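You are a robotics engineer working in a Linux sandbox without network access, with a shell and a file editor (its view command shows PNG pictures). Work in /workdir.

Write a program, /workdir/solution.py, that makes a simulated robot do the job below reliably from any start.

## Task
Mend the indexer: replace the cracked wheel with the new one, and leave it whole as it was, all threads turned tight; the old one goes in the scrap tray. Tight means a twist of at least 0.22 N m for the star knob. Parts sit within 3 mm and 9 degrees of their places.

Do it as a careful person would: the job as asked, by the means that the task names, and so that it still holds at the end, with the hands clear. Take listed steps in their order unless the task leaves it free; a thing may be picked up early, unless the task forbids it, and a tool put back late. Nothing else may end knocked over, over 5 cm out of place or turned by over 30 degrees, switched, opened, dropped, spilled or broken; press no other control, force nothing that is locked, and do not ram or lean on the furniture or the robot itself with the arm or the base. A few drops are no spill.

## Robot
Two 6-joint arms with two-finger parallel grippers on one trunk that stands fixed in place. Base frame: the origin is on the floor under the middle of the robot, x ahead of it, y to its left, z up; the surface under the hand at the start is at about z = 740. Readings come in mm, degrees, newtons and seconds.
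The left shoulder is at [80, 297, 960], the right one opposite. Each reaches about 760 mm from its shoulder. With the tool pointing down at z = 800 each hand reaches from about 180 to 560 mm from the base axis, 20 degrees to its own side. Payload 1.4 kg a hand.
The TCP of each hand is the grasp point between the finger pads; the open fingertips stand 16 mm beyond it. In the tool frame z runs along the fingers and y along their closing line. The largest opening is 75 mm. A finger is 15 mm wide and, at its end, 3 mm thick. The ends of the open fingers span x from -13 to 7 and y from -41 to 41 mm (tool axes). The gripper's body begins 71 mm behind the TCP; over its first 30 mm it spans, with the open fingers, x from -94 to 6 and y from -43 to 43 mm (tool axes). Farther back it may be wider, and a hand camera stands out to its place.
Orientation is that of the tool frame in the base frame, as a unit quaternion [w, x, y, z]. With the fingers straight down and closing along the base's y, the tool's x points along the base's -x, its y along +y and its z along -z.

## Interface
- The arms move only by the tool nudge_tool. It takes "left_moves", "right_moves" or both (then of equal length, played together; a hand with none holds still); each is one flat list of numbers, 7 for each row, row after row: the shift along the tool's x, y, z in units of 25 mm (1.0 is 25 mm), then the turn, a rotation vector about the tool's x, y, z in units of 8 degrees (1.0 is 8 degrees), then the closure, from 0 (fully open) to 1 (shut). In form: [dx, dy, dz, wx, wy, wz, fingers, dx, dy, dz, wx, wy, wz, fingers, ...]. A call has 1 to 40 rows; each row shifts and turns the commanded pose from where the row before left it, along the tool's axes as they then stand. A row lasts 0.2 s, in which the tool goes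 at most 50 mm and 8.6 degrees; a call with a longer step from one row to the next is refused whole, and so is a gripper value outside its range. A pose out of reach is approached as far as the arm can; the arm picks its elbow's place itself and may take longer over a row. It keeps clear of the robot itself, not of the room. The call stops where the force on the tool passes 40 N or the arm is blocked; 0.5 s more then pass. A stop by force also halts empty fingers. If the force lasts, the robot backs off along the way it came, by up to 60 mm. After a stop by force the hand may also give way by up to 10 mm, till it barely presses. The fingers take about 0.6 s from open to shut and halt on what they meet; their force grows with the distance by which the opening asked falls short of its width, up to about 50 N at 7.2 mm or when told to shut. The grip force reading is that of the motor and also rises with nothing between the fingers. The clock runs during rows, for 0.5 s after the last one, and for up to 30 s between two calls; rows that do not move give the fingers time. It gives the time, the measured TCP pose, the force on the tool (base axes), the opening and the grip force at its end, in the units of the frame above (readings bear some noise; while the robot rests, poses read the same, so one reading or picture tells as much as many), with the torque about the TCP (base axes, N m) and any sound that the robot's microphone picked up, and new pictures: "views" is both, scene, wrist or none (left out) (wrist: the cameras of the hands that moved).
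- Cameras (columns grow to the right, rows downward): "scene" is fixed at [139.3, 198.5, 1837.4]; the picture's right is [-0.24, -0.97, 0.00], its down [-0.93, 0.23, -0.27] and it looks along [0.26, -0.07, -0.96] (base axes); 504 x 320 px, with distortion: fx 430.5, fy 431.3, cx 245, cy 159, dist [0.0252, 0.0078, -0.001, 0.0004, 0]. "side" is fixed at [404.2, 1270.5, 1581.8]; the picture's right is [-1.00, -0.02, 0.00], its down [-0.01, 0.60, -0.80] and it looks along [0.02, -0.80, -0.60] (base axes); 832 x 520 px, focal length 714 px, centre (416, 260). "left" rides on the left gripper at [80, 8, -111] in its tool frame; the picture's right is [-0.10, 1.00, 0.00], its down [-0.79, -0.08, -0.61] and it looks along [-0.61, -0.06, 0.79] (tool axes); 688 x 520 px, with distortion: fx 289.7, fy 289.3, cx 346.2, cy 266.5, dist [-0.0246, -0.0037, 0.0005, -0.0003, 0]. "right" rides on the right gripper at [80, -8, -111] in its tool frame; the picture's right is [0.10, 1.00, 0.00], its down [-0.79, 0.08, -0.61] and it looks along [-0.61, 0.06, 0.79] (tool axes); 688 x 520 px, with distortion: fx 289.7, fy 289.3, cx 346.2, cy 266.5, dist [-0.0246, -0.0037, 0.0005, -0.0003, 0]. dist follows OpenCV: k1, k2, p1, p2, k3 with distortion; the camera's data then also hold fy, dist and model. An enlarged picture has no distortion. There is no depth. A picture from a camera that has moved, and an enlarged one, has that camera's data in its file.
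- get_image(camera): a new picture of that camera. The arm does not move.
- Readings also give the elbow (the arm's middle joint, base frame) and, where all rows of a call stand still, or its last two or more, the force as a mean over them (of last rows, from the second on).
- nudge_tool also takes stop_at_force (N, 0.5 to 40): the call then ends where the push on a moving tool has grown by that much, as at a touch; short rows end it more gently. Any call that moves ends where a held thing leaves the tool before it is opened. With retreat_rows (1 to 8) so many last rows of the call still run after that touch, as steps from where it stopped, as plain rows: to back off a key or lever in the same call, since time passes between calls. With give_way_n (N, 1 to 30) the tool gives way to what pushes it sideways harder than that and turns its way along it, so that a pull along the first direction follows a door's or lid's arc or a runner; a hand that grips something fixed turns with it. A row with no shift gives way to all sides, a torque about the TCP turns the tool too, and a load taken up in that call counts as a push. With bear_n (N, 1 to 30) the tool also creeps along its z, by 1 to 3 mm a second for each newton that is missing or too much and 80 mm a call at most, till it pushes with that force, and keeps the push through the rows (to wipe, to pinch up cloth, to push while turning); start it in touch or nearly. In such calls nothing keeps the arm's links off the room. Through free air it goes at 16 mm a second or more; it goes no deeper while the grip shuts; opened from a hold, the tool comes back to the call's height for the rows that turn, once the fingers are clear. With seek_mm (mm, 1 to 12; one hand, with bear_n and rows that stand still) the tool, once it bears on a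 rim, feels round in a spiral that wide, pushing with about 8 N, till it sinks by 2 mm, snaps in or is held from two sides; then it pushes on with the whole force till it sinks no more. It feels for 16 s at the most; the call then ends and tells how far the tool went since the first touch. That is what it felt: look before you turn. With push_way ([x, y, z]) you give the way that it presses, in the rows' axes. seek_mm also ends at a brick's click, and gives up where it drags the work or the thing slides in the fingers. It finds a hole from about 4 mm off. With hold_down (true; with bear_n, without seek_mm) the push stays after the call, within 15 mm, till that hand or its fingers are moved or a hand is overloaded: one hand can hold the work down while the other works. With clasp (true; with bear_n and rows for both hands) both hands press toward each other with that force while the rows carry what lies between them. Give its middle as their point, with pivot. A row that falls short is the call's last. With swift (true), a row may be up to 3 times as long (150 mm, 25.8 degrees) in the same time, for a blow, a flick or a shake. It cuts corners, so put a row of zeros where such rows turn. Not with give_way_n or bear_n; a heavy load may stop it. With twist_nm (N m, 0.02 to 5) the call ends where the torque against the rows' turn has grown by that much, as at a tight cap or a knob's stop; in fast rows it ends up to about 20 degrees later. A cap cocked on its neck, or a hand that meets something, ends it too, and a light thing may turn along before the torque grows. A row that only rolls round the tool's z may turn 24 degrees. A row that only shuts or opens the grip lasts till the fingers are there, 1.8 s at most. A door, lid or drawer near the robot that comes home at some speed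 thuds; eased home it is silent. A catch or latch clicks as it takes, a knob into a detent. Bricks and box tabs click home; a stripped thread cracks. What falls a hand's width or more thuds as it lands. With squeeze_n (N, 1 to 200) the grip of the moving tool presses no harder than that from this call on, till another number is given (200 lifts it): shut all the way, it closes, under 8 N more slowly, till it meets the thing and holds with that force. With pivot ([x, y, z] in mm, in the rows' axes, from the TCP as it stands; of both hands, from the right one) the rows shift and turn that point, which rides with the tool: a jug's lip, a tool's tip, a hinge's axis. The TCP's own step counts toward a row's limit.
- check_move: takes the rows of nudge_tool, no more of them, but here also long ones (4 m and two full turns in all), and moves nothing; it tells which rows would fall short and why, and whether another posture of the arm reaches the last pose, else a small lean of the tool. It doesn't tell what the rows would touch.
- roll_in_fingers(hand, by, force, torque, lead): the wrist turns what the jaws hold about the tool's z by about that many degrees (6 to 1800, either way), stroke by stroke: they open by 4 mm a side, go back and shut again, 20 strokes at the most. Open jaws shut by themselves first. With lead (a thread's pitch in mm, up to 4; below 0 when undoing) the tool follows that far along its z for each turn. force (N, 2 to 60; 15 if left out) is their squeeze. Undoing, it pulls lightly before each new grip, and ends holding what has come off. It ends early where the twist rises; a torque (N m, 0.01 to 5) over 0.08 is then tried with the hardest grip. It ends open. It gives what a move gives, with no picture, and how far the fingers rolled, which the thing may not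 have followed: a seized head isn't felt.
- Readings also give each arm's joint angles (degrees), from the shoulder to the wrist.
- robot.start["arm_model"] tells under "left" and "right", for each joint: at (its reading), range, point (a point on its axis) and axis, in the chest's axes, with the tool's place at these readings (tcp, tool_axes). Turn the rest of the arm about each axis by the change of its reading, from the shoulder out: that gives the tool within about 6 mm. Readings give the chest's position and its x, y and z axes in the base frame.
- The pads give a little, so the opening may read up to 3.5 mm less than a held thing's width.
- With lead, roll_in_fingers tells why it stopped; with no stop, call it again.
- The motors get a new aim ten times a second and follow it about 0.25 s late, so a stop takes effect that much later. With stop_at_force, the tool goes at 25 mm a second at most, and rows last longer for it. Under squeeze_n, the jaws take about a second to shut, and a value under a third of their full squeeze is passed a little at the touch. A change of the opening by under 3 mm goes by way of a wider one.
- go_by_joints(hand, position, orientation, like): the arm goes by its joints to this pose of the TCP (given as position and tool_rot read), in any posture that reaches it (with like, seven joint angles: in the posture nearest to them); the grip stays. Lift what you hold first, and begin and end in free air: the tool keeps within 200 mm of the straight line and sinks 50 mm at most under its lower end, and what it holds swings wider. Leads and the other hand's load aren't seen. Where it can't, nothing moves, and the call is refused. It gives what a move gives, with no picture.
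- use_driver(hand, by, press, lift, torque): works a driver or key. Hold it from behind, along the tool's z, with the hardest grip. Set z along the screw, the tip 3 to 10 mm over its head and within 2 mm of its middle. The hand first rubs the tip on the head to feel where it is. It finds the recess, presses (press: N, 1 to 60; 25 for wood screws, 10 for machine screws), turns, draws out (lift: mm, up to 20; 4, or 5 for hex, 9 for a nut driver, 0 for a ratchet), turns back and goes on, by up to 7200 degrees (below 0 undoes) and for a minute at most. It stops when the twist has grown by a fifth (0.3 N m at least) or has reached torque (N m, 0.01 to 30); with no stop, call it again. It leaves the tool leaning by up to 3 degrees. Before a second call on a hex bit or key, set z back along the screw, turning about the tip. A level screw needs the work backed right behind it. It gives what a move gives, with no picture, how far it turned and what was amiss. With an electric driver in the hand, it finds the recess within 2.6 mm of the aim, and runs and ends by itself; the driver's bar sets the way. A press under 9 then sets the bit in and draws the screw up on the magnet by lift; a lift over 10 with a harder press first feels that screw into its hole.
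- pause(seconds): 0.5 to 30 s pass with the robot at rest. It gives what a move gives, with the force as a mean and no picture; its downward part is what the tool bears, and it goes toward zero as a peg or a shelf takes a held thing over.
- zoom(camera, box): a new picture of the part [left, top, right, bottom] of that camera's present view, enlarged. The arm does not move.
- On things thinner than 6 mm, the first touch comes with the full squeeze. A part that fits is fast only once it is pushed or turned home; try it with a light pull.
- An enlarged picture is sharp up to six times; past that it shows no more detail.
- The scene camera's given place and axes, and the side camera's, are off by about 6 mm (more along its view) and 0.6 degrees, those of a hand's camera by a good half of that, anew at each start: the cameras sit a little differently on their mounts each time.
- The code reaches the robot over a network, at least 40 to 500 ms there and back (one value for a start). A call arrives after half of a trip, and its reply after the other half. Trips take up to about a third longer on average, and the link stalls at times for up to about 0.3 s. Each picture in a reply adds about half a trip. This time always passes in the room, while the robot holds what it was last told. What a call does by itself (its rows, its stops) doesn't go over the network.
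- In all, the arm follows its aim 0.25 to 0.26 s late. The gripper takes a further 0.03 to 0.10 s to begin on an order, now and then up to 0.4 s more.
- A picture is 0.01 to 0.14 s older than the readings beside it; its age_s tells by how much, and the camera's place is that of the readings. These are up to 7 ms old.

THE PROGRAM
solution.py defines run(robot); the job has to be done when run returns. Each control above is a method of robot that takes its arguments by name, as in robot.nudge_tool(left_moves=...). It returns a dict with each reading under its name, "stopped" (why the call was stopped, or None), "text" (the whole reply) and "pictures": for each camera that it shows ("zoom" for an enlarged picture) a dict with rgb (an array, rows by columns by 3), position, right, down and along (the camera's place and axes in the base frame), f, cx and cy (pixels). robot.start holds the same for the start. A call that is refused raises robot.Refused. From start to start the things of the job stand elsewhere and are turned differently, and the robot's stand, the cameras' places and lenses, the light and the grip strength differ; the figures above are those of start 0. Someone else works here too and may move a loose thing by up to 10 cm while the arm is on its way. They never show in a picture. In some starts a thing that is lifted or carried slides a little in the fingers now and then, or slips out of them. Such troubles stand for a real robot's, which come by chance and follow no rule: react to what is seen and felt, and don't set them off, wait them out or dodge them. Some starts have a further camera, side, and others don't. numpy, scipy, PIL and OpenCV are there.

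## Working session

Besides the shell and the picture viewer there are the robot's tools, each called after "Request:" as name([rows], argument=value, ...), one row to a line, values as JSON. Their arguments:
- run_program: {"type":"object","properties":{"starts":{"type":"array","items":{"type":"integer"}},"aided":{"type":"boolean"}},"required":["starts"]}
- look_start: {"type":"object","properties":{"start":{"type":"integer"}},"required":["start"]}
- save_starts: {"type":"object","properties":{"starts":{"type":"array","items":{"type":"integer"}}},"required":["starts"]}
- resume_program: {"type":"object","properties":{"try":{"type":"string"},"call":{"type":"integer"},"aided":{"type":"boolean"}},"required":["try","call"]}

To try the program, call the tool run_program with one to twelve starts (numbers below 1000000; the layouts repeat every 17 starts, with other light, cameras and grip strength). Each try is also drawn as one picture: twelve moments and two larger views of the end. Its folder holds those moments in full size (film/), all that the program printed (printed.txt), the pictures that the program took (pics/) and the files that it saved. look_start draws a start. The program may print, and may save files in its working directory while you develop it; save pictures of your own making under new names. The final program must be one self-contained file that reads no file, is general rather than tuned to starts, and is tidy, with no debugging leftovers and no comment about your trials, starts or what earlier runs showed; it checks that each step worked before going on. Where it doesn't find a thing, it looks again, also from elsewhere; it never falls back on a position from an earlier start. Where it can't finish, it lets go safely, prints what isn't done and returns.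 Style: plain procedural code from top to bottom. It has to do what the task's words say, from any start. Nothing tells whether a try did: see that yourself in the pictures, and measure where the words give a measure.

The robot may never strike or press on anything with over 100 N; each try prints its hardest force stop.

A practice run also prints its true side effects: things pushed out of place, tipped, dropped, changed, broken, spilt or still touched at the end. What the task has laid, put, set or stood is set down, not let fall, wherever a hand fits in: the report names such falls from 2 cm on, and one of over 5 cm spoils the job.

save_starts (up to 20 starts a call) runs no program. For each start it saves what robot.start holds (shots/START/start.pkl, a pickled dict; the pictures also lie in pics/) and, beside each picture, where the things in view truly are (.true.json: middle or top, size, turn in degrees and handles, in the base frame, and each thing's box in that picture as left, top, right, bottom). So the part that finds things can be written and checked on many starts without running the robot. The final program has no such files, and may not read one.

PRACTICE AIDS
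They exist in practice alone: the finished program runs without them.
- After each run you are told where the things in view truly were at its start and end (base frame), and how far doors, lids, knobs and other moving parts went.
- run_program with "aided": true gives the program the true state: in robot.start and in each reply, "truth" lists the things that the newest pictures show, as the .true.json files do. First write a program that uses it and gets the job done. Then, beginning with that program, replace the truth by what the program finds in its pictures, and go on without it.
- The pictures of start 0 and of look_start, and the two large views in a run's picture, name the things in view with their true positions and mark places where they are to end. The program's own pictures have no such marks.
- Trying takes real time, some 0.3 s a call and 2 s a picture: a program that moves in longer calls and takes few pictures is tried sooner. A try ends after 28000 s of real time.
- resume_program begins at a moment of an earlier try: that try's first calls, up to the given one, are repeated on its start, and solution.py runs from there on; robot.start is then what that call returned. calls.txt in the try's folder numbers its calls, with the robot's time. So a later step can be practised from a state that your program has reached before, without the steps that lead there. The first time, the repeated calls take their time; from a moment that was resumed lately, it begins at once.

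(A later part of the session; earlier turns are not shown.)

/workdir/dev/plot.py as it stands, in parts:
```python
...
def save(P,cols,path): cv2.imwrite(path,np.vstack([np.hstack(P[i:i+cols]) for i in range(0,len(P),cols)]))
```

```bash
cd /workdir; cat dev/near.py dev/st.py dev/around.sh; ls runs/035_start88 | head -50; W=170 dev/around.sh 035_start88 "NEAR BEAM" 2 45
```

```text
MOST_CALLS[0]=860; SETBACKS=6; KEEP_PKL=False; STOP[0]=lambda bench,step: step.func is fasten
_next4=next_step; _NEAR={}
def near_beam(bench,part):
    hand=take_over(bench,bench.left); shape=part.shape; leans=shape.leans
    def goals(in_tool,spot): return any_turn(hand,(*spot,TABLE),in_tool)
    for b in (-40,20): go_over(hand,lookout(hand,b,210)); chart(bench,hand,photograph(hand))
    ok=(room_for(bench,part)>10)&(CELLS[...,1]>120)&(CELLS[...,1]<440)&(CELLS[...,0]>196)
    spots=CELLS[ok]; spots=spots[np.argsort(spots[:,0]+_rng.uniform(0,25,len(spots)))][:40:8]
    try:
        shape.leans=(-24,)
        spot=next((s for s in spots if plan_grip(bench,hand,part,partial(goals,spot=s))[0]<40),None)
        if spot is None: log('no near spot',len(spots)); print('no near spot'); return
        pick(bench,hand,part,partial(goals,spot=spot))
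    finally: shape.leans=leans
    goal=best_placing(bench,hand,part,part.pose,goals(part.pose,spot))[1]
    if goal is None: raise Trouble('dev: no near goal')
    go_over(hand,goal@inv(part.pose)); set_down(bench,hand,goal); rise(hand)
    log('NEAR',part.name,goal[:2,3].round()); print('NEAR',part.name,goal[:2,3].round())
    part.pose=frame((70,_rng.uniform(-50,50),0))@part.pose
def next_step(bench):
    if not _NEAR:
        names=[p.name for p in bench.kept[:4]]; _rng.shuffle(names); _NEAR.update({n:k<1 for k,n in enumerate(names)})
        _NEAR['star knob']=True; _FL[0]=1
    step=_next4(bench)
    if getattr(step,'func',0) is put_on and _NEAR.get(step.args[1].name):
        _NEAR[step.args[1].name]=False; log('===== NEAR BEAM'); return partial(near_beam,bench,step.args[1])
    return step
# offline: load a saved state
import sys,glob,pickle,types
exec(open('/workdir/dev/off.py').read())
class Fake:
    Refused=type('Refused',(Exception,),{})
def conv(o,seen):
    if id(o) in seen: return seen[id(o)]
    if isinstance(o,types.SimpleNamespace):
        r=Record(); seen[id(o)]=r; vars(r).update({k:conv(v,seen) for k,v in vars(o).items()}); return r
    if isinstance(o,list): return [conv(v,seen) for v in o]
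    return o
def state(path):
    class U(pickle.Unpickler):
        def persistent_load(s,i): return Fake if i=='robot' else globals()[i]
        def find_class(s,m,n): return Record if n=='Record' else super().find_class(m,n)
    b=conv(U(open(path,'rb')).load()[3],{})
    for k,v in dict(working=b.left,scrapped=False,tight=False).items(): vars(b).setdefault(k,v)
    for h in (b.left,b.right): vars(h).setdefault('refused',[])
    for t in (b.cracked,b.new,*b.kept): vars(t).setdefault('tried',[])
    return b
#!/bin/bash
# around.sh RUN pattern before after [nth]
f=/workdir/runs/$1/log.txt; n=$(grep -n -E "$2" $f | sed -n "${5:-1}p" | cut -d: -f1)
sed -n "$((n-$3)),$((n+$4))p" $f | sed -E 's/ (crack|washe|pocke|timin):[0-9.]+\/[0-9]+//g; s/ Tz \S+//; s/ +/ /g; s/\[ /[/g' | cut -c1-${W:-190}
calls.txt
film
film.png
fit001.jpg
fit002.jpg
fit003.jpg
fit004.jpg
fit005.jpg
fit006.jpg
fit007.jpg
fit008.jpg
fit009.jpg
fit010.jpg
fit011.jpg
fit012.jpg
fit013.jpg
fit014.jpg
fit015.jpg
fit016.jpg
fit017.jpg
fit018.jpg
fit019.jpg
fit020.jpg
fit021.jpg
fit022.jpg
fit023.jpg
fit024.jpg
fit025.jpg
fit026.jpg
fit027.jpg
fit028.jpg
fit029.jpg
fit030.jpg
fit031.jpg
fit032.jpg
fit033.jpg
fit034.jpg
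fit035.jpg
fit036.jpg
fit037.jpg
fit038.jpg
fit039.jpg
fit040.jpg
fit041.jpg
fit042.jpg
fit043.jpg
fit044.jpg
fit045.jpg
fit046.jpg
fit047.jpg
STATE 10 call 395
===== put_on timing cam cpu 32
===== NEAR BEAM
c396 t=672.7 l move<rise<go_over<near_beam [458.6 93.6 915.5] yaw 82 lean 1.3 F [-0.1, -0.5, -2.6] gap 51.5 
c397 t=678.2 l travel<go_over<near_beam<worked [220.5 164.9 967.7] yaw -40 lean 0.4 F [3.8, -1.1, 2.5] gap 51.5 
c399 t=682.7 l travel<go_over<near_beam<worked [259.1 372. 963. ] yaw 19 lean 0.6 F [-1.7, -1.2, -0.3] gap 51.5 
c401 t=686.4 l travel<go_over<pick<near_beam [329.4 315.1 912.3] yaw -0 lean 23.8 F [-6.4, 0.3, -1.2] gap 51.5 
c402 t=687.7 l set_gap<pick<near_beam<worked [329.5 315.2 913.1] yaw -0 lean 23.9 F [-5.9, 0.1, 0.6] gap 65.8 
c403 t=690.1 l move<pick<near_beam<worked [356.2 317.8 803.1] yaw -0 lean 24.5 F [-5.6, -1.0, 1.2] gap 65.8 
 fit92 look<look_for<pick<near_beam dT [0.01 0.23 0.51 0.03 0.01 0.01] [354.66 315.93 738.99 179.79 0.05] ERR [-5.9 -1. -1. ] 0.7 true tilt 0
c406 t=693.5 l move<settle<pick<near_beam [356.1 316.4 780.2] yaw -0 lean 24.2 F [-1.7, 1.9, 1.3] gap 65.8 
c407 t=695.1 l move<pick<near_beam<worked [358.6 315.9 766. ] yaw -0 lean 23.8 F [-5.4, 0.7, 1.3] gap 65.8 
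 fit93 look<look_for<pick<near_beam dT [-0.4 0.58 -0.08 0.04 0.08 0.02] [354.68 315.87 739. 179.91 0.12] ERR [-5.9 -1. -1. ] 0.8 true tilt 0
c410 t=698.1 l move<settle<pick<near_beam [357.1 316.9 759.5] yaw -0 lean 24.3 F [-3.4, -0.4, 1.4] gap 65.8 
c411 t=699.4 l move<settle<pick<near_beam [358.4 316.2 759.9] yaw -0 lean 24.0 F [4.8, 1.3, -1.0] gap 65.8 
c412 t=701.0 l set_gap<grasp<pick<near_beam [357.3 316.2 759.5] yaw -0 lean 24.0 F [5.6, 1.4, -0.4] gap 47.5 
c413 t=705.6 l move<rise<lift<pick [338.5 315.3 910.9] yaw -0 lean 24.0 F [0.4, 0.7, -2.1] gap 47.5 
 fit94 look<check_load<lift<pick dT [-0. -0. 0.05 0. 0. 0.01] [335.2 315.28 892.75 179.86 1.59] in [-4.59 -0.08 18.07] ERR [-5.2 -1. 0.7] -0.2 true tilt 0
c416 t=712.5 l travel<go_over<near_beam<worked [300.9 129.1 913. ] yaw -120 lean 22.9 F [2.4, -4.0, -0.1] gap 47.5 
c417 t=715.2 l move<set_down<near_beam<worked [302.6 131. 779. ] yaw -121 lean 22.9 F [0.9, -1.2, 2.6] gap 47.5 
 fit95 look<set_down<near_beam<worked dT [-0. 0. -0. -0. -0. 0.] [304.71 133.5 760.2 59.94 0.59] in [-4.6 -0.12 18.14] ERR [-0.9 -0.2 0.2] 0.9 true tilt 0
c420 t=718.6 l move<set_down<near_beam<worked [303. 128.8 760.2] yaw -121 lean 22.7 F [-0.3, 0.4, 1.9] gap 47.5 
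c421 t=719.9 l move<set_down<near_beam<worked [304.7 130.2 759.5] yaw -120 lean 23.3 F [-0.1, -0.6, 4.4] gap 47.5 
c422 t=720.9 l let_go<set_down<near_beam<worked [304.7 130.2 760.3] yaw -121 lean 23.3 F [-1.2, 0.4, 0.7] gap 47.5 
c423 t=722.2 l set_gap<let_go<set_down<near_beam [304.7 130.2 760.3] yaw -121 lean 23.3 F [-1.2, 1.5, 0.3] gap 66.3 
c424 t=724.0 l move<set_down<near_beam<worked [307.5 127.6 796.1] yaw -120 lean 23.1 F [0.8, -0.3, -3.0] gap 66.3 
 fit96 look<look_for<set_down<near_beam dT [-0.01 -0.14 -0.22 -0.05 -0.02 0.02] [306.11 132.95 740.63 59.96 0.01] ERR [-1.5 -0.7 0.6] 0.9 true tilt 0
c427 t=728.0 l move<rise<near_beam<worked [307.7 129. 913.8] yaw -121 lean 23.2 F [-0.1, 1.2, -2.8] gap 66.3 
NEAR timing cam [304. 132.]
STATE 11 call 427
===== set_aside pocket wheel left cpu 33
c428 t=730.5 l travel<go_over<pick<set_aside [457.1 96.7 916.2] yaw -128 lean 0.8 F [-7.6, 3.7, -1.3] gap 66.3 
c429 t=732.4 l set_gap<pick<set_aside<worked [456.2 96.3 915.2] yaw -128 lean 0.6 F [-3.1, 1.4, 0.2] gap 52.4 
c430 t=733.9 l move<pick<set_aside<worked [456.9 93.3 886.5] yaw -128 lean 0.3 F [0.1, -0.4, 1.4] gap 52.4 
 fit97 look<look_for<pick<set_aside dT [-2.02 -1.68 0.77 0.3 -0.19 -0.33] index:0.83/217 new w:0.72/118 [456.69 95.49 821.53 -127.98 0.12] ERR [-0.4 0.2 1. ] -0.1 true ti
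c433 t=737.6 l move<settle<pick<set_aside [457.1 95.8 866.9] yaw -128 lean 0.2 F [-0.6, -0.7, 2.8] gap 52.4 
c434 t=739.2 l move<pick<set_aside<worked [457. 94.6 852.1] yaw -128 lean 0.2 F [-0.6, 0.6, 2.3] gap 52.4 
 fit98 look<look_for<pick<set_aside dT [0.79 1.2 -0.19 0.06 -0.03 0.13] index:0.84/193 new w:0.79/126 [456.59 95.46 821.35 -128.03 0.31] ERR [-0.5 0.2 0.9] -0.1 true tilt
c437 t=742.2 l move<settle<pick<set_aside [456. 95.1 846.5] yaw -128 lean 0.2 F [0.2, 0.4, 1.6] gap 52.4 
c438 t=744.0 l set_gap<grasp<pick<set_aside [457. 94.5 845.2] yaw -128 lean 0.3 F [-0.9, 0.5, 2.8] gap 32.7 
c439 t=748.9 l move<pull_off<lift<pick [455.6 97.1 896.8] yaw -128 lean 0.8 F [-0.7, 0.4, -3.6] gap 32.7 
c440 t=750.4 l move<rise<lift<pick [454.3 98.8 908.4] yaw -128 lean 1.5 F [0.0, 0.5, -3.0] gap 32.7 
 fit99 look<check_load<lift<pick dT [0.11 -0.86 -1.1 -0.07 0.03 -0.02] index:0.84/167 new w:0.68/157 space:0.79/68 [452.89 97.96 883.95 -127.98 1.71] in [-0.93 -0.23 23.4
c443 t=757.9 l travel<go_over<go_to_free_spot<park [507.3 275. 914.4] yaw -0 lean 0.5 F [-10.5, 0.3, -2.7] gap 32.7 
c445 t=761.9 l move<set_down<park<set_aside [524. 269.7 780.4] yaw -0 lean 0.8 F [-4.8, 1.1, 0.8] gap 32.7 
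 fit100 look<set_down<park<set_aside dT [-0. -0. -0. 0. 0. 0.] [524.94 269.31 756.87 -0.3 1. ] in [-0.87 -0.14 23.49] ERR [-0.7 0.2 -0.6] -0.4 true tilt 1
c448 t=765.2 l move<set_down<park<set_aside [532.1 271.5 770.6] yaw -0 lean 1.5 F [-0.3, 0.4, 1.5] gap 32.7 
c449 t=766.8 l move<set_down<park<set_aside [531.5 270.8 766.2] yaw -0 lean 1.3 F [-1.2, -0.6, 2.0] gap 32.7 
```

```bash
cd /workdir; grep -n -E "=====|Trouble|NEAR" runs/035_start80/log.txt | cut -c1-260 | tail -22; cat runs/035_start80/printed.txt | cut -c1-300 | head -20
```

```text
234:===== scrap cpu 20
272:===== put_on new wheel cpu 25
305:===== put_on spacer cpu 26
339:===== put_on pocket wheel cpu 28
340:===== NEAR BEAM
366:NEAR pocket wheel [244. 428.]
368:===== put_on pocket wheel cpu 29
399:===== search pocket wheel cpu 30
403:===== put_on pocket wheel cpu 31
444:===== put_on timing cam cpu 33
475:===== put_on washer cpu 35
505:===== put_on star knob cpu 38
506:===== NEAR BEAM
536:NEAR star knob [208. 248.]
538:===== put_on star knob cpu 39
569:===== search star knob cpu 41
580:===== put_on star knob cpu 43
615:===== put_on star knob cpu 45
622:===== put_on star knob cpu 46
629:===== put_on star knob cpu 47
636:===== put_on star knob cpu 47
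643:===== put_on star knob cpu 48
NEAR pocket wheel [244. 428.]
Trouble: the pocket wheel is not where it was
NEAR star knob [208. 248.]
Trouble: the star knob is not where it was
Trouble: the left hand falls short of [230. 146. 789.]
Trouble: the left hand falls short of [218. 148. 786.]
Trouble: the left hand falls short of [227. 149. 792.]
Trouble: the left hand falls short of [222. 146. 787.]
Trouble: the left hand falls short of [224. 147. 787.]
Trouble: the star knob is not where it was
Not done: the star knob is not on the shaft
```

```bash
cd /workdir; cat src/c_arm.py
```

```text
# ---------------------------------------------------------------- arms

REAL_JOINTS = [0, 1, 3, 4, 5, 6]
JOINT_FRICTION = np.array([0.3, 1.15, 0.7, 0.45, 0.55, 0.6])
JOINT_RESOLUTION = np.array([0.08, 0.15, 0.12, 0.12, 0.12, 0.25])
CAMERA_MOUNTS = {"left": frame((80.3, 8.1, -111), (-28.45, -31.39, 91.75)),
                 "right": frame((80.3, -8.0, -111.2), (-30.55, -27.74, 81.09))}
# A calibration is: six joint offsets, a shift of the stand, shift and turn of the camera's mount.
CALIBRATION_SPREAD = np.array([5, 1, 1, 3, 3, 3, 30, 30, 3, 3, 3, 4, 0.4, 0.4, 0.4])
FULL_GAP = 75.0


def make_hand(robot, name):
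    model, chest = robot.start["arm_model"][name], np.array(robot.start["chest position"])
    hand = Record(robot=robot, name=name, closure=0.0, load=None, hue=None, calibrated=False, refused=[],
                  friction=JOINT_FRICTION,
                  zero=np.array(model["at"])[REAL_JOINTS], limits=np.array(model["range"])[REAL_JOINTS],
                  points=np.array(model["point"])[REAL_JOINTS] + chest, axes=np.array(model["axis"])[REAL_JOINTS],
                  home=frame(model["tcp"] + chest, turn_of(np.array(model["tool_axes"]).T)),
                  calibration=np.zeros(15), doubt=np.diag(CALIBRATION_SPREAD ** 2))
    hand.joints = hand.zero
    take_reading(hand, robot.start)
    hand.aim = hand.joints
    return hand


def forward(hand, joints):
    """Tool pose of the arm model, and how it changes with each joint."""
    pose, axes, points = np.eye(4), [], []
    for axis, point, angle in zip(hand.axes, hand.points, joints - hand.zero):
        axes.append(pose[:3, :3] @ axis)
        points.append(carry(pose, point))
        swing = frame(turn=axis * angle)
        swing[:3, 3] = point - swing[:3, :3] @ point
        pose = pose @ swing
    pose = pose @ hand.home
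    return pose, np.c_[np.radians(np.cross(axes, pose[:3, 3] - points)), axes].T


def inverse(hand, goal, joints):
    """Joints of the arm model for a tool pose, and whether they reach it."""
    for _ in range(16):
        pose, jacobian = forward(hand, joints)
        miss = difference(goal, pose)
        if norm(miss) < 0.005:
            return joints, True
        step = np.linalg.solve(jacobian.T @ jacobian + 1e-4 * np.eye(6), jacobian.T @ miss)
        joints = joints + step * min(1, 20 / abs(step).max())
    return joints, False


def tool_pose(hand, calibration=None):
    """Where the tool truly is."""
    calibration = hand.calibration if calibration is None else calibration
    return frame(calibration[6:9]) @ forward(hand, hand.joints + calibration[:6])[0]


def mount_pose(hand, calibration=None):
    calibration = hand.calibration if calibration is None else calibration
    return displaced(CAMERA_MOUNTS[hand.name], calibration[9:])


def camera_pose(hand):
    return tool_pose(hand) @ mount_pose(hand)


def bearing_of(hand, place):
    return np.degrees(np.arctan2(place[1] - hand.points[0, 1], place[0] - hand.points[0, 0]))


def reach_to(hand, places):
    return norm(places - hand.points[0, :2], axis=-1)


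def joints_for(hand, goal, near=None):
    """Joint readings that put the tool truly at goal, or None if it is out of reach."""
    if near is None:
        bearing = bearing_of(hand, goal[:2, 3])
        roll = wrap(facing(goal) - bearing)
        near = np.array([bearing * hand.axes[0, 2], 30, 90, 55, 90, roll * hand.axes[5, 2]])
    offsets = hand.calibration[:6]
    joints, reached = inverse(hand, frame(-hand.calibration[6:9]) @ goal, near + offsets)
    joints = joints - offsets
    return joints if reached and joint_room(hand, joints) > 0 else None


def joint_room(hand, joints):
    """Degrees left to the nearest joint limit; a stretched elbow counts as a limit."""
    return min((joints - hand.limits[:, 0] - 1).min(), (hand.limits[:, 1] - 1 - joints).min(), (joints[2] - 24) / 2)


def room_at(hand, goal):
    """The joints' room at goal; below zero if it is out of reach or near a pose that the robot has refused."""
    folded = reach_to(hand, carry(goal, (0, 0, -180))[:2]) < 145
    if folded or reach_to(hand, goal[:2, 3]) > 640 or any(is_near(goal, pose, 30, 22) for pose in hand.refused):
        return -1.0
    joints = joints_for(hand, goal)
    early_stop = np.array([0, 0, 0, 2 * max(hand.calibration[3], 0), 0, 0])  # of a wrist that reads too little
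    return -1.0 if joints is None else joint_room(hand, joints + early_stop)


def drawn_in(hand, goal):
    """The goal, drawn toward the arm's stand or away from it as far as is needed to reach it, or None."""
    inward = hand.points[0, :2] - goal[:2, 3]
    poses = (frame((*inward * back / norm(inward), 0)) @ goal for back in sorted(range(290, -100, -10), key=abs))
    return next((pose for pose in poses if room_at(hand, pose) > 1), None)


def within_reach(hand, goal):
    pose = drawn_in(hand, goal)
    if pose is None:
        raise Trouble(f"the {hand.name} hand cannot get near {goal[:3, 3].round()}")
    return pose


def take_reading(hand, reply):
    w, x, y, z = reply[hand.name + "_tool_rot"]
    pose = frame(reply[hand.name + "_position"], Rotation.from_quat([x, y, z, w]).as_rotvec(degrees=True))
    joints = inverse(hand, pose, np.array(reply[hand.name + "_joint angles"])[REAL_JOINTS])[0]
    swing = min(abs(joints - hand.joints).max(), 40)
    drift = np.r_[np.full(6, 0.03 + 0.005 * swing), np.full(3, 0.15 + 0.02 * swing), np.zeros(6)]
    hand.doubt = hand.doubt + np.diag(drift ** 2)
    hand.joints, hand.gap, hand.reply = joints, reply[hand.name + "_finger_gap"], reply
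    return reply


def send(hand, aims, **options):
    """Command a list of joint aims, one row each, and return the last reply."""
    rows, pose, scale = [], forward(hand, hand.aim)[0], 3 if options.get("swift") else 1
    for aim in aims:
        start, change = pose, difference(forward(hand, aim)[0], pose)
        count = int(max(norm(change[:3]) / 48, norm(change[3:]) / 8.3) / scale) + 1
        for k in range(1, count + 1):
            ahead = displaced(start, change * k / count)
            step = inv(pose) @ ahead
            rows.append(np.round([*step[:3, 3] / 25, *turn_of(step) / 8, hand.closure], 5))
            pose = ahead
    for first in range(0, len(rows), 40):
        moves = {hand.name + "_moves": np.ravel(rows[first:first + 40]).tolist()}
        reply = take_reading(hand, hand.robot.nudge_tool(**moves, **options))
        refused = "out of reach" in reply["text"]
        hand.aim = hand.joints if reply["stopped"] or refused else aims[-1]
        if reply["stopped"] or refused:
            break
    if hand.load and hand.gap < hand.load.shape.width - 8:
        hand.load.lost = True
        raise Trouble(f"the {disown(hand).name} slipped out of the {hand.name} hand")
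    if refused and norm(difference(pose, forward(hand, hand.joints)[0])) > 15:
        hand.refused.append(tool_pose(hand) @ inv(forward(hand, hand.joints)[0]) @ pose)
        raise Trouble(f"the {hand.name} hand falls short of {pose[:3, 3].round()}")
    return reply


def disown(hand):
    """Note that the hand's load is no longer in it."""
    part, hand.load = hand.load, None
    part.pose, part.held = tool_pose(hand) @ part.pose, False
    return part


def follow(hand, path, free=True, **options):
    """Run along joint readings, leading each joint by its friction; in free air, learn from the miss."""
    aims, way, anchor, before = [], np.zeros(6), hand.joints, hand.joints
    for joints in [*path, path[-1]]:
        moving = abs(joints - anchor) > JOINT_RESOLUTION
        way, anchor = np.where(moving, np.sign(joints - anchor), way), np.where(moving, joints, anchor)
        aims.append(joints + way * hand.friction)
    reply = send(hand, aims, **options)
    if free and not reply["stopped"]:
        short = (path[-1] - hand.joints) * abs(way)
        slight = np.clip(short, -2, 2)
        hand.aim = hand.aim - short + np.where(abs(path[-1] - before) > 3, 0.3, 0.55) * slight
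        hand.friction = np.clip(hand.friction + 0.15 * way * slight, 0.6 * JOINT_FRICTION, 1.6 * JOINT_FRICTION)
    return reply


def eased(rows):
    """Shares of the way for about so many rows, with a soft start and end."""
    count = int(rows * 1.15) + 1
    shares = np.arange(1, count + 1) / count
    return np.minimum(shares - np.sin(2 * np.pi * shares) * min(0.1, 0.4 / count), 1)


def path_through(hand, goals, step=30.0, turn=7.0):
    """Joint readings along straight lines through tool poses."""
    poses = [tool_pose(hand), *goals]
    changes = [difference(b, a) for a, b in zip(poses, goals)]
    marks = np.cumsum([0] + [max(norm(c[:3]) / step, norm(c[3:]) / turn, 1e-6) for c in changes])
    path = [hand.joints]
    for at in marks[-1] * eased(marks[-1]):
        leg = min(np.searchsorted(marks, at), len(goals)) - 1
        pose = displaced(poses[leg], changes[leg] * (at - marks[leg]) / (marks[leg + 1] - marks[leg]))
        joints = joints_for(hand, pose, path[-1])
        if joints is None:
            raise Trouble(f"the {hand.name} hand cannot reach {pose[:3, 3].round()}")
        path.append(joints)
    return path[1:]


def move(hand, *goals, step=30.0, turn=7.0, free=True, **options):
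    if turn > 8:
        options["swift"] = True
    return follow(hand, path_through(hand, goals, step, turn), free, **options)


def travel(hand, goal):
    """Swing to goal by the joints, which arches the path; both ends must be above the things on the table."""
    end = joints_for(hand, goal)
    if end is None:
        raise Trouble(f"the {hand.name} hand cannot reach {goal[:3, 3].round()}")
    swing = end - hand.joints
    rows = max(norm(goal[:3, 3] - tool_pose(hand)[:3, 3]) / 30, abs(swing[5] - swing[0]) / 6.5, abs(swing).max() / 7)
    return follow(hand, [hand.joints + share * swing for share in eased(rows)])


def settle(hand, goal, across, upright_by):
    """Correct the tool's pose in free air until it is close to goal, asking for less as the tries go by."""
    for ease in (1, 1, 1.2, 1.5, 2, 2.5, 3):
        miss = difference(goal, tool_pose(hand)) / ease
        if norm(miss[:2]) < across and abs(miss[2]) < upright_by and norm(miss[3:]) < 0.4 * (1 + across):
            return
        move(hand, goal, step=8)


def set_gap(hand, gap, **options):
    hand.closure = float(np.clip(1 - gap / FULL_GAP, 0, 1))
    return send(hand, [hand.aim], **options)
```

```bash
cd /workdir; sed -n 569,660p runs/035_start80/log.txt | sed -E 's/ (crack|washe|pocke|timin):[0-9.]+\/[0-9]+//g; s/ Tz \S+//; s/ +/ /g; s/\[ /[/g' | cut -c1-230
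```

```text
===== search star knob cpu 41
 sightings star knob 742.0 1.06@[229. 155.] 0.47@[169. 39.] 0.45@[172. 247.]
 sightings star knob 753.0 0.39@[442. 35.] 0.33@[415. 62.] 0.23@[373. 65.]
 sightings star knob 857.3 0.31@[337. 138.] 0.27@[316. 154.] 0.13@[358. 132.]
 sightings star knob 858.0 0.31@[336. 139.] 0.27@[316. 154.] 0.13@[296. 136.]
 sightings star knob 784.0 0.37@[416. 59.] 0.28@[384. 93.] 0.22@[354. 91.]
 sightings star knob 849.6 0.30@[343. 132.] 0.28@[317. 146.] 0.15@[365. 125.]
 fit169 look<sight<find<<genexpr> dT [0.04 -0.04 1.29 -0.11 -0.04 0.03] star :0.91/200 [230.23 153.04 740.04 45.32 0.02] ERR [-1.7 -0.3 -0.5] 1.2 true tilt 0
 fit170 tumble<look<sight<find dT [0. 0. 0. -0. -0. 0.] finge:0.91/200 [230.22 153.03 739.94 45.18 0.2 ] 
 fit171 tumble<look<sight<find dT [-0.03 0.1 0.01 0.02 0.01 -0. ] finge:0.71/178 [230.34 152.44 742.73 45.04 5.06] 
STATE 18 call 574
===== put_on star knob cpu 43
c575 t=812.1 l travel<go_over<pick<put_on [234.3 155.7 914.3] yaw 60 lean 11.7 F [4.2, 0.5, 1.3] gap 58.5 
c576 t=812.9 l set_gap<pick<put_on<worked [234.3 155.4 914.1] yaw 60 lean 11.7 F [4.1, 0.8, 0.6] gap 58.5 
c577 t=815.2 l move<pick<put_on<worked [228. 154.5 800.3] yaw 60 lean 12.0 F [0.4, 1.9, 2.0] gap 58.5 
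 fit172 look<look_for<pick<put_on dT [-0. -0.32 2.24 -0.16 0.01 0.03] star :0.56/122 [231.1 152.45 735.62 44.86 0.04] ERR [-0.8 -0.9 -4.9] 0.7 true tilt 0
 fit173 look<look_for<pick<put_on dT [-0.14 -0.37 1.06 -0.09 0.05 0.02] star :0.59/127 [231. 151.83 736.95 44.64 0.03] ERR [-0.9 -1.5 -3.6] 0.5 true tilt 0
 fit174 tumble<look<look_for<pick dT [-0.32 -0.35 0.08 -0.04 0.03 -0.03] finge:0.76/161 [233.07 155. 732.41 44.96 10.49] 
 fit175 tumble<look<look_for<pick dT [-0.37 -0.2 0.03 -0.03 0.06 -0. ] finge:0.80/172 [233.2 154.17 737.55 43.56 14.22] 
 fit176 tumble<look<look_for<pick dT [-0.47 0.05 0.03 0.02 0.07 -0.02] finge:0.68/153 [230.16 155.72 733.44 45.87 10.97] 
 fit177 tumble<look<look_for<pick dT [-0.67 0.01 0.02 0.01 0.11 -0.01] finge:0.73/165 [231.94 155.59 736.45 45.07 14.41] 
 fit178 tumble<look<look_for<pick dT [-0.45 -0.47 0.17 -0.07 0.06 -0.04] finge:0.69/150 [230.73 152.82 732.79 45.29 2.26] 
 fit179 tumble<look<look_for<pick dT [-0.28 -0.2 0.07 -0.04 0.04 -0.02] finge:0.41/101 [230.62 151.98 738.11 45.31 5.93] 
 fit180 tumble<look<look_for<pick dT [-0.1 -0.3 0.08 -0.06 -0. -0.01] finge:0.76/165 [234.87 151.56 735.3 44.15 13.76] 
 fit181 tumble<look<look_for<pick dT [-0.15 -0.38 0.07 -0.08 0. -0. ] finge:0.76/177 [234.4 153. 739.49 41.61 16.65] 
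 fit182 tumble<look<look_for<pick dT [-0.2 -0.14 -0. -0.01 0.02 -0.02] finge:0.80/159 [235.34 156.66 734.99 45.17 20.87] 
 fit183 tumble<look<look_for<pick dT [-0.12 -0.16 0.02 -0.01 0. -0.02] finge:0.80/180 [234.22 155.92 737.81 44.77 19.63] 
 fit184 tumble<look<look_for<pick dT [-0.63 0.03 0.11 0.01 0.07 -0.04] finge:0.43/95 [228.64 158.59 734.45 46.41 32.01] 
 fit185 tumble<look<look_for<pick dT [-0.74 0. 0.13 0.01 0.1 -0.03] finge:0.44/109 [230.21 157.71 736.12 45.82 28.63] 
 fit186 tumble<look<look_for<pick dT [-0.36 0.19 -0.06 0.03 0.08 0.01] finge:0.42/95 [226.78 150.22 739.83 46.03 28.37] 
 fit187 tumble<look<look_for<pick dT [-0.33 -0.07 0.11 -0.01 0.03 -0.04] finge:0.35/89 [227.32 151.66 738. 51.76 34.44] 
 fit188 tumble<look<look_for<pick dT [-0.03 -0.08 -0.02 -0.03 -0.01 -0.01] finge:0.42/96 [229.86 147.03 740.38 42.74 30.53] 
 fit189 tumble<look<look_for<pick dT [-0.13 -0.09 0.08 -0.01 -0.01 -0.05] finge:0.35/90 [230.41 147.3 738.69 42.33 38.52] 
 fit190 tumble<look<look_for<pick dT [0.08 -0.33 0.13 -0.05 -0.02 0.02] finge:0.40/87 [236.46 149.4 736.87 41.1 31.77] 
 fit191 tumble<look<look_for<pick dT [0.2 -0.75 0.38 -0.11 -0.07 -0.04] finge:0.40/99 [235.98 151.93 734.29 44.76 25.41] 
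 fit192 tumble<look<look_for<pick dT [0.48 -0.32 0.2 -0.04 -0.11 -0.03] finge:0.78/163 [237.03 155.8 735.39 46.05 22.24] 
 fit193 tumble<look<look_for<pick dT [0.38 -0.26 0.16 -0.04 -0.11 -0.02] finge:0.79/186 [235.69 154.98 738.48 43.78 20.5 ] 
 fit194 tumble<look<look_for<pick dT [-0.26 0.27 0.02 0.06 0.04 0.01] finge:0.75/158 [234.39 158.79 735.82 43.52 24.7 ] 
 fit195 tumble<look<look_for<pick dT [-0.26 0.2 -0.02 0.06 0.04 0.01] finge:0.75/182 [233.73 157.25 739.11 44.57 23.01] 
c580 t=819.8 l move<rise<go_over<pick [229.5 154.4 913.8] yaw 61 lean 12.2 F [-0.4, 0.1, -3.9] gap 58.5 
c581 t=828.3 l travel<go_over<pick<put_on [234.6 153.8 913.8] yaw -149 lean 16.2 F [-1.7, 2.6, -1.7] gap 58.5 
c582 t=829.2 l set_gap<pick<put_on<worked [234.6 153.5 913.8] yaw -150 lean 16.3 F [-2.2, 2.5, -1.6] gap 58.5 
TROUBLE the left hand falls short of [230. 146. 789.]
c583 t=831.2 l move<pick<put_on<worked [235. 152.2 807.9] yaw -150 lean 15.9 F [0.8, -0.5, 2.0] gap 58.5 left hand out of reach, approached as far as the arm can: row 7 (row 7: the arm would meet the robot's body; short by 10.0 mm
c584 t=833.5 l move<rise<recover<worked [232.5 154.3 908.4] yaw -150 lean 16.2 F [0.1, 0.5, -2.5] gap 58.5 
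STATE 19 call 584
===== put_on star knob cpu 45
c585 t=841.8 l travel<go_over<pick<put_on [226.6 149.5 913. ] yaw 25 lean 46.3 F [1.4, -2.2, 0.3] gap 58.5 
c586 t=842.6 l set_gap<pick<put_on<worked [227. 149.3 913. ] yaw 26 lean 46.3 F [1.0, -1.8, 0.2] gap 58.5 
TROUBLE the left hand falls short of [218. 148. 786.]
c587 t=844.0 l move<pick<put_on<worked [227.1 151.8 859.4] yaw 25 lean 46.3 F [-1.0, -0.7, 2.7] gap 58.5 left hand out of reach, approached as far as the arm can: row 4 (row 4: the arm would meet the robot's body; short by 18.0 mm
c588 t=845.6 l move<rise<recover<worked [226.3 154.7 909.3] yaw 24 lean 46.6 F [-0.1, 0.0, -2.3] gap 58.5 
STATE 20 call 588
===== put_on star knob cpu 46
c589 t=853.0 l travel<go_over<pick<put_on [233.4 156. 914.1] yaw -125 lean 18.0 F [2.0, -3.6, 0.9] gap 58.5 
c590 t=853.8 l set_gap<pick<put_on<worked [233.6 155.5 914.1] yaw -126 lean 18.3 F [2.9, -2.0, 2.5] gap 58.5 
TROUBLE the left hand falls short of [227. 149. 792.]
c591 t=855.7 l move<pick<put_on<worked [229.9 158.1 824.1] yaw -125 lean 17.7 F [-0.7, -0.3, 2.9] gap 58.5 left hand out of reach, approached as far as the arm can: row 6 (row 6: the arm would meet the robot's body; short by 14.0 
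c592 t=857.8 l move<rise<recover<worked [229.4 159.6 910.2] yaw -125 lean 17.9 F [-2.0, -1.6, -3.8] gap 58.5 
STATE 21 call 592
===== put_on star knob cpu 47
c593 t=860.7 l travel<go_over<pick<put_on [229.8 151.8 909.3] yaw -152 lean 19.3 F [1.0, 4.0, -1.0] gap 58.5 
c594 t=861.5 l set_gap<pick<put_on<worked [230.5 151.6 909.8] yaw -152 lean 19.6 F [0.1, 3.9, -0.6] gap 58.5 
TROUBLE the left hand falls short of [222. 146. 787.]
c595 t=863.0 l move<pick<put_on<worked [230.3 153.5 854.3] yaw -153 lean 20.1 F [1.1, -0.8, 1.7] gap 58.5 left hand out of reach, approached as far as the arm can: row 4 (row 4: the arm would meet the robot's body; short by 15.0 m
c596 t=864.6 l move<rise<recover<worked [230.3 156. 912.2] yaw -153 lean 20.4 F [0.9, 0.4, -2.2] gap 58.5 
STATE 22 call 596
===== put_on star knob cpu 47
c597 t=867.2 l travel<go_over<pick<put_on [231.6 151.8 914.9] yaw -122 lean 11.3 F [-1.0, -0.8, -1.8] gap 58.5 
c598 t=868.0 l set_gap<pick<put_on<worked [231.4 151.6 915.1] yaw -121 lean 11.4 F [-1.3, 0.7, -2.1] gap 58.5 
TROUBLE the left hand falls short of [224. 147. 787.]
c599 t=869.4 l move<pick<put_on<worked [229.6 161.1 852.1] yaw -122 lean 10.5 F [-1.1, 0.1, 1.2] gap 58.5 left hand out of reach, approached as far as the arm can: row 4 (row 4: the arm would meet the robot's body; short by 9.0 mm
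c600 t=871.0 l move<rise<recover<worked [230.6 160.4 908.1] yaw -122 lean 10.7 F [0.6, 0.3, -2.9] gap 58.5 
STATE 23 call 600
===== put_on star knob cpu 48
c601 t=877.9 l travel<go_over<pick<put_on [229.3 151. 912.9] yaw 27 lean 19.9 F [-2.4, 2.8, -2.6] gap 58.5 
c602 t=878.7 l set_gap<pick<put_on<worked [229.6 150.8 913. ] yaw 28 lean 20.0 F [-2.4, 2.2, -2.6] gap 58.5 
c603 t=880.7 l move<pick<put_on<worked [226.5 154.4 799.2] yaw 27 lean 20.3 F [-0.5, -0.7, 2.4] gap 58.5 left hand out of reach, approached as far as the arm can: row 7 (row 7: the arm would meet the robot's body; short by 7.0 mm 
 fit196 look<look_for<pick<put_on dT [-0.34 0.13 -0.19 0.05 0.04 -0. ] star :0.08/21 [236.22 155.3 738.72 43.46 20.5 ] ERR [1.6 0.1 -2.4] -0.7 true tilt 0
 fit197 look<look_for<pick<put_on dT [-0.08 -0.19 0.47 -0.08 0.01 0.03] star :0.09/22 [235.61 163. 739.74 61.65 20.51] ERR [0.9 7.7 -1.4] 17.5 true tilt 0
 fit198 tumble<look<look_for<pick dT [-0.29 0.32 0.09 0.06 0.04 -0.1 ] finge:0.08/21 [234.63 152.35 735.42 47.82 2.24] 
 fit199 tumble<look<look_for<pick dT [-0.31 0.31 0.09 0.07 0.04 -0.12] finge:0.10/22 [234.64 152.38 732.25 48.52 2.31] 
 fit200 tumble<look<look_for<pick dT [-0.32 -0.18 0.14 -0.04 0.02 -0.01] finge:0.06/16 [233.11 156.53 736.65 42.1 21.42] 
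 fit201 tumble<look<look_for<pick dT [-0.05 0.01 0.04 -0.02 0.01 -0.01] finge:0.09/20 [231.41 156.33 735.13 43.83 21.39] 
 fit202 tumble<look<look_for<pick dT [-0.29 0.17 -0.16 0.05 0.04 -0.05] finge:0.05/13 [233.34 151.77 740.88 44.74 21.38] 
 fit203 tumble<look<look_for<pick dT [-0.28 0.15 -0.16 0.05 0.04 -0.05] finge:0.06/13 [232.51 151.06 737.84 44.77 21.45] 
 fit204 tumble<look<look_for<pick dT [0.26 0.16 0.02 0.01 -0.03 0.02] finge:0.09/23 [234.92 151.06 738.69 43.22 19.15] 
 fit205 tumble<look<look_for<pick dT [0.26 0.14 0.03 0.01 -0.03 0.02] finge:0.09/20 [235.61 150.32 735.74 43.64 19.04] 
 fit206 tumble<look<look_for<pick dT [-0.02 0.39 -0.05 0.05 0. 0.01] finge:0.09/22 [235.74 153.93 739.64 43.49 16.12] 
 fit207 tumble<look<look_for<pick dT [-0.16 0.41 -0.14 0.04 0.02 0.05] finge:0.09/21 [237.13 154.71 737.11 41.56 18.33] 
 fit208 tumble<look<look_for<pick dT [0.1 0.26 -0.02 0.02 0.02 -0.01] finge:0.06/16 [229.92 156.29 739.95 44.33 38.77] 
 fit209 tumble<look<look_for<pick dT [0.03 0.25 0.01 0.02 0.02 -0.01] finge:0.06/13 [228.76 157.83 737.32 44.08 39. ] 
```

```bash
cd /workdir; python3 -c "
from PIL import Image
ims=[Image.open(f'runs/035_start80/fit{k}.jpg') for k in (169,172,175)]
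print([i.size for i in ims])
w=max(i.size[0] for i in ims); h=sum(i.size[1] for i in ims)
o=Image.new('RGB',(w,h)); y=0
for i in ims: o.paste(i,(0,y)); y+=i.size[1]
o.thumbnail((1100,1300)); o.save('/tmp/v.png')"; cat src/b_shapes.py | sed -n 1,200p
```

```text
[(1376, 520), (1376, 520), (1376, 520)]
# ---------------------------------------------------------------- shapes

LEANS = (0, 8, 16, 24, -12, 32, -24)  # of the tool in a grip


def arc(radius, start=0.0, end=360.0, count=36, centre=(0, 0)):
    angle = np.radians(np.linspace(start, end, count, endpoint=False))
    return radius * np.c_[np.cos(angle), np.sin(angle)] + centre


def polyline(corners, spacing):
    corners = np.array(corners, float)
    return np.vstack([np.linspace(a, b, max(2, round(norm(b - a) / spacing)), endpoint=False)
                      for a, b in zip(corners, corners[1:])])


def rectangle(width, depth, centre=(0, 0), spacing=8.0):
    corners = np.array([[1, -1], [1, 1], [-1, 1], [-1, -1], [1, -1]]) * [width / 2, depth / 2]
    return polyline(corners + centre, spacing)


def fourfold(quarter):
    return np.vstack([quarter @ upright(0, 0, 0, 90 * k)[:2, :2].T for k in range(4)])


def edges_of(outline, *heights):
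    """Edge samples [x, y, z, direction] along a closed outline at each height."""
    ahead = np.roll(outline, -1, 0)
    along = (ahead - outline) / norm(ahead - outline, axis=1, keepdims=True)
    ones = np.ones(len(outline))
    return np.vstack([np.c_[(outline + ahead) / 2, z * ones, along, 0 * ones] for z in heights])


def edge_between(a, b, count):
    a, b = np.array(a, float), np.array(b, float)
    share = (np.arange(count)[:, None] + 0.5) / count
    return np.c_[a + (b - a) * share, np.tile((b - a) / norm(b - a), (count, 1))]


def prism(outline, bottom, top, hole=None):
    """An upright solid with its plan, to tell what it hides, and a map of distances from it; 4 cells a mm."""
    corner = outline.min(0) - 25
    plan = np.zeros(((outline.max(0) + 25 - corner) * 4).astype(int)[::-1], np.uint8)
    cv2.fillPoly(plan, [np.round((outline - corner) * 4).astype(np.int32)], 1)
    beside = cv2.distanceTransform(1 - plan, cv2.DIST_L2, 3) / 4
    if hole is not None:
        cv2.fillPoly(plan, [np.round((hole - corner) * 4).astype(np.int32)], 0)
    return Record(plan=cv2.erode(plan, np.ones((4, 4), np.uint8)), beside=beside, corner=corner,
                  bottom=bottom, top=top, outline=outline)


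def shape_of(layers, hole, height, period, marks=(), width=0, grip=0, yaws=range(0, 360, 15), leans=LEANS):
    """A part of layers (outline, bottom, top), maybe with a hole; it looks the same every period degrees.

    It is gripped across width, with the TCP at the height grip, facing one of yaws.
    """
    edges = [edges_of(*layer) for layer in layers] + list(marks) + ([] if hole is None else [edges_of(hole, height)])
    return Record(edges=np.vstack(edges), solids=[prism(*layer, hole) for layer in layers], height=height,
                  period=period, radius=max(norm(layer[0], axis=1).max() for layer in layers),
                  width=width, grip=grip, yaws=yaws, leans=leans)


def base_shape():
    plate, sensor, shaft = rectangle(189, 149), rectangle(23.8, 13.6, (0, 66), 4), rectangle(12, 12, spacing=3)
    corners = [(x, y) for x in (-1, 1) for y in (-1, 1)]
    edges = [edges_of(plate, 13), edges_of(sensor, 110), edges_of(shaft, 50, 106), edges_of(arc(3, count=12), 133)]
    edges += [edges_of(arc(4.4, count=10, centre=(83.1 * x, 63.7 * y)), 16) for x, y in corners]
    edges += [edge_between((6 * x, 6 * y, 52), (6 * x, 6 * y, 106), 12) for x, y in corners]
    solids = [prism(plate, 0, 13), prism(rectangle(66, 66), 13, 44), prism(rectangle(56, 30, (58, 0)), 14, 44),
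              prism(sensor, 98, 110), prism(arc(4, centre=(0, 66)), 13, 98),
              prism(shaft, 46, 106), prism(arc(4), 106, 132)]
    return Record(edges=np.vstack(edges), solids=solids, height=133.0, period=360.0, radius=121.0)


def finger_shape(gap):
    edges = []
    for side in (1, -1):
        for a, b, count in (((6.5, 2.6, 10.6), (6.5, 6.6, -11.4), 12), ((6.5, 8.2, -16.4), (6.5, 16.7, -36.4), 8),
                            ((6.5, 0.4, 12.9), (6.5, 1.4, 12.9), 4), ((-10.6, 0, 9.6), (-28.6, 0, -16.4), 12)):
            ends = (np.array([a, b]) + [0, gap / 2, 0]) * [1, side, 1]
            edges.append(edge_between(*ends, count))
    return Record(edges=np.vstack(edges), solids=[])


WHEEL_OUTLINE = fourfold(np.vstack([arc(19.5, 279.8, 80.2, 14, (45, 0)), arc(52, 21.7, 68.3, 10)]))
CAM_OUTLINE = fourfold(np.vstack([polyline([(13.2, -7), (24.1, -6.4), (24.1, 6.4), (13.2, 7)], 3),
                                  arc(14.95, 28, 62, 3)]))
KNOB_OUTLINE = arc(1, count=48) * (19.85 + 1.2 * np.cos(np.radians(np.arange(48) * 45)))[:, None]
SQUARE_HOLE = rectangle(12.7, 12.7, spacing=3)

BASE = base_shape()
WHEEL = shape_of([(WHEEL_OUTLINE, 0, 7.3), (arc(16.9), 7.3, 18.3)], SQUARE_HOLE, 19, 90, width=34, grip=25)
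SPACER = shape_of([(arc(14.5), 0.2, 11.4)], arc(9.9, count=24), 12, 0, width=29, grip=20)
CAM = shape_of([(CAM_OUTLINE, 0, 9.6)], SQUARE_HOLE * 1.03, 10, 90, width=48, grip=17, yaws=range(0, 360, 90))
WASHER = shape_of([(arc(16), 0.2, 7.3)], arc(5.5, count=18), 8, 0, width=32, grip=18)
KNOB = shape_of([(KNOB_OUTLINE, 4.6, 17.6)], arc(4.9, count=18), 19, 60, [edges_of(arc(8.6, count=24), 19)],
                width=41, grip=19)
TRAY = shape_of([(rectangle(170, 170), 0, 28)], None, 28, 90)

# The parts that have a wrong way up, as they lie on their backs.
WHEEL_BACK = shape_of([(WHEEL_OUTLINE, 11.7, 19), (arc(16.9), 0.7, 11.7)], SQUARE_HOLE, 19, 90,
                      width=55, grip=22, yaws=range(0, 360, 90))
KNOB_BACK = shape_of([(KNOB_OUTLINE, 1.4, 14.4), (arc(8.6, count=24), 14.4, 19)], arc(4.9, count=18), 19, 60,
                     width=41, grip=17.5, leans=(36, 26, 12, 0))
OTHER_SIDE = {WHEEL: WHEEL_BACK, WHEEL_BACK: WHEEL, KNOB: KNOB_BACK, KNOB_BACK: KNOB}
```

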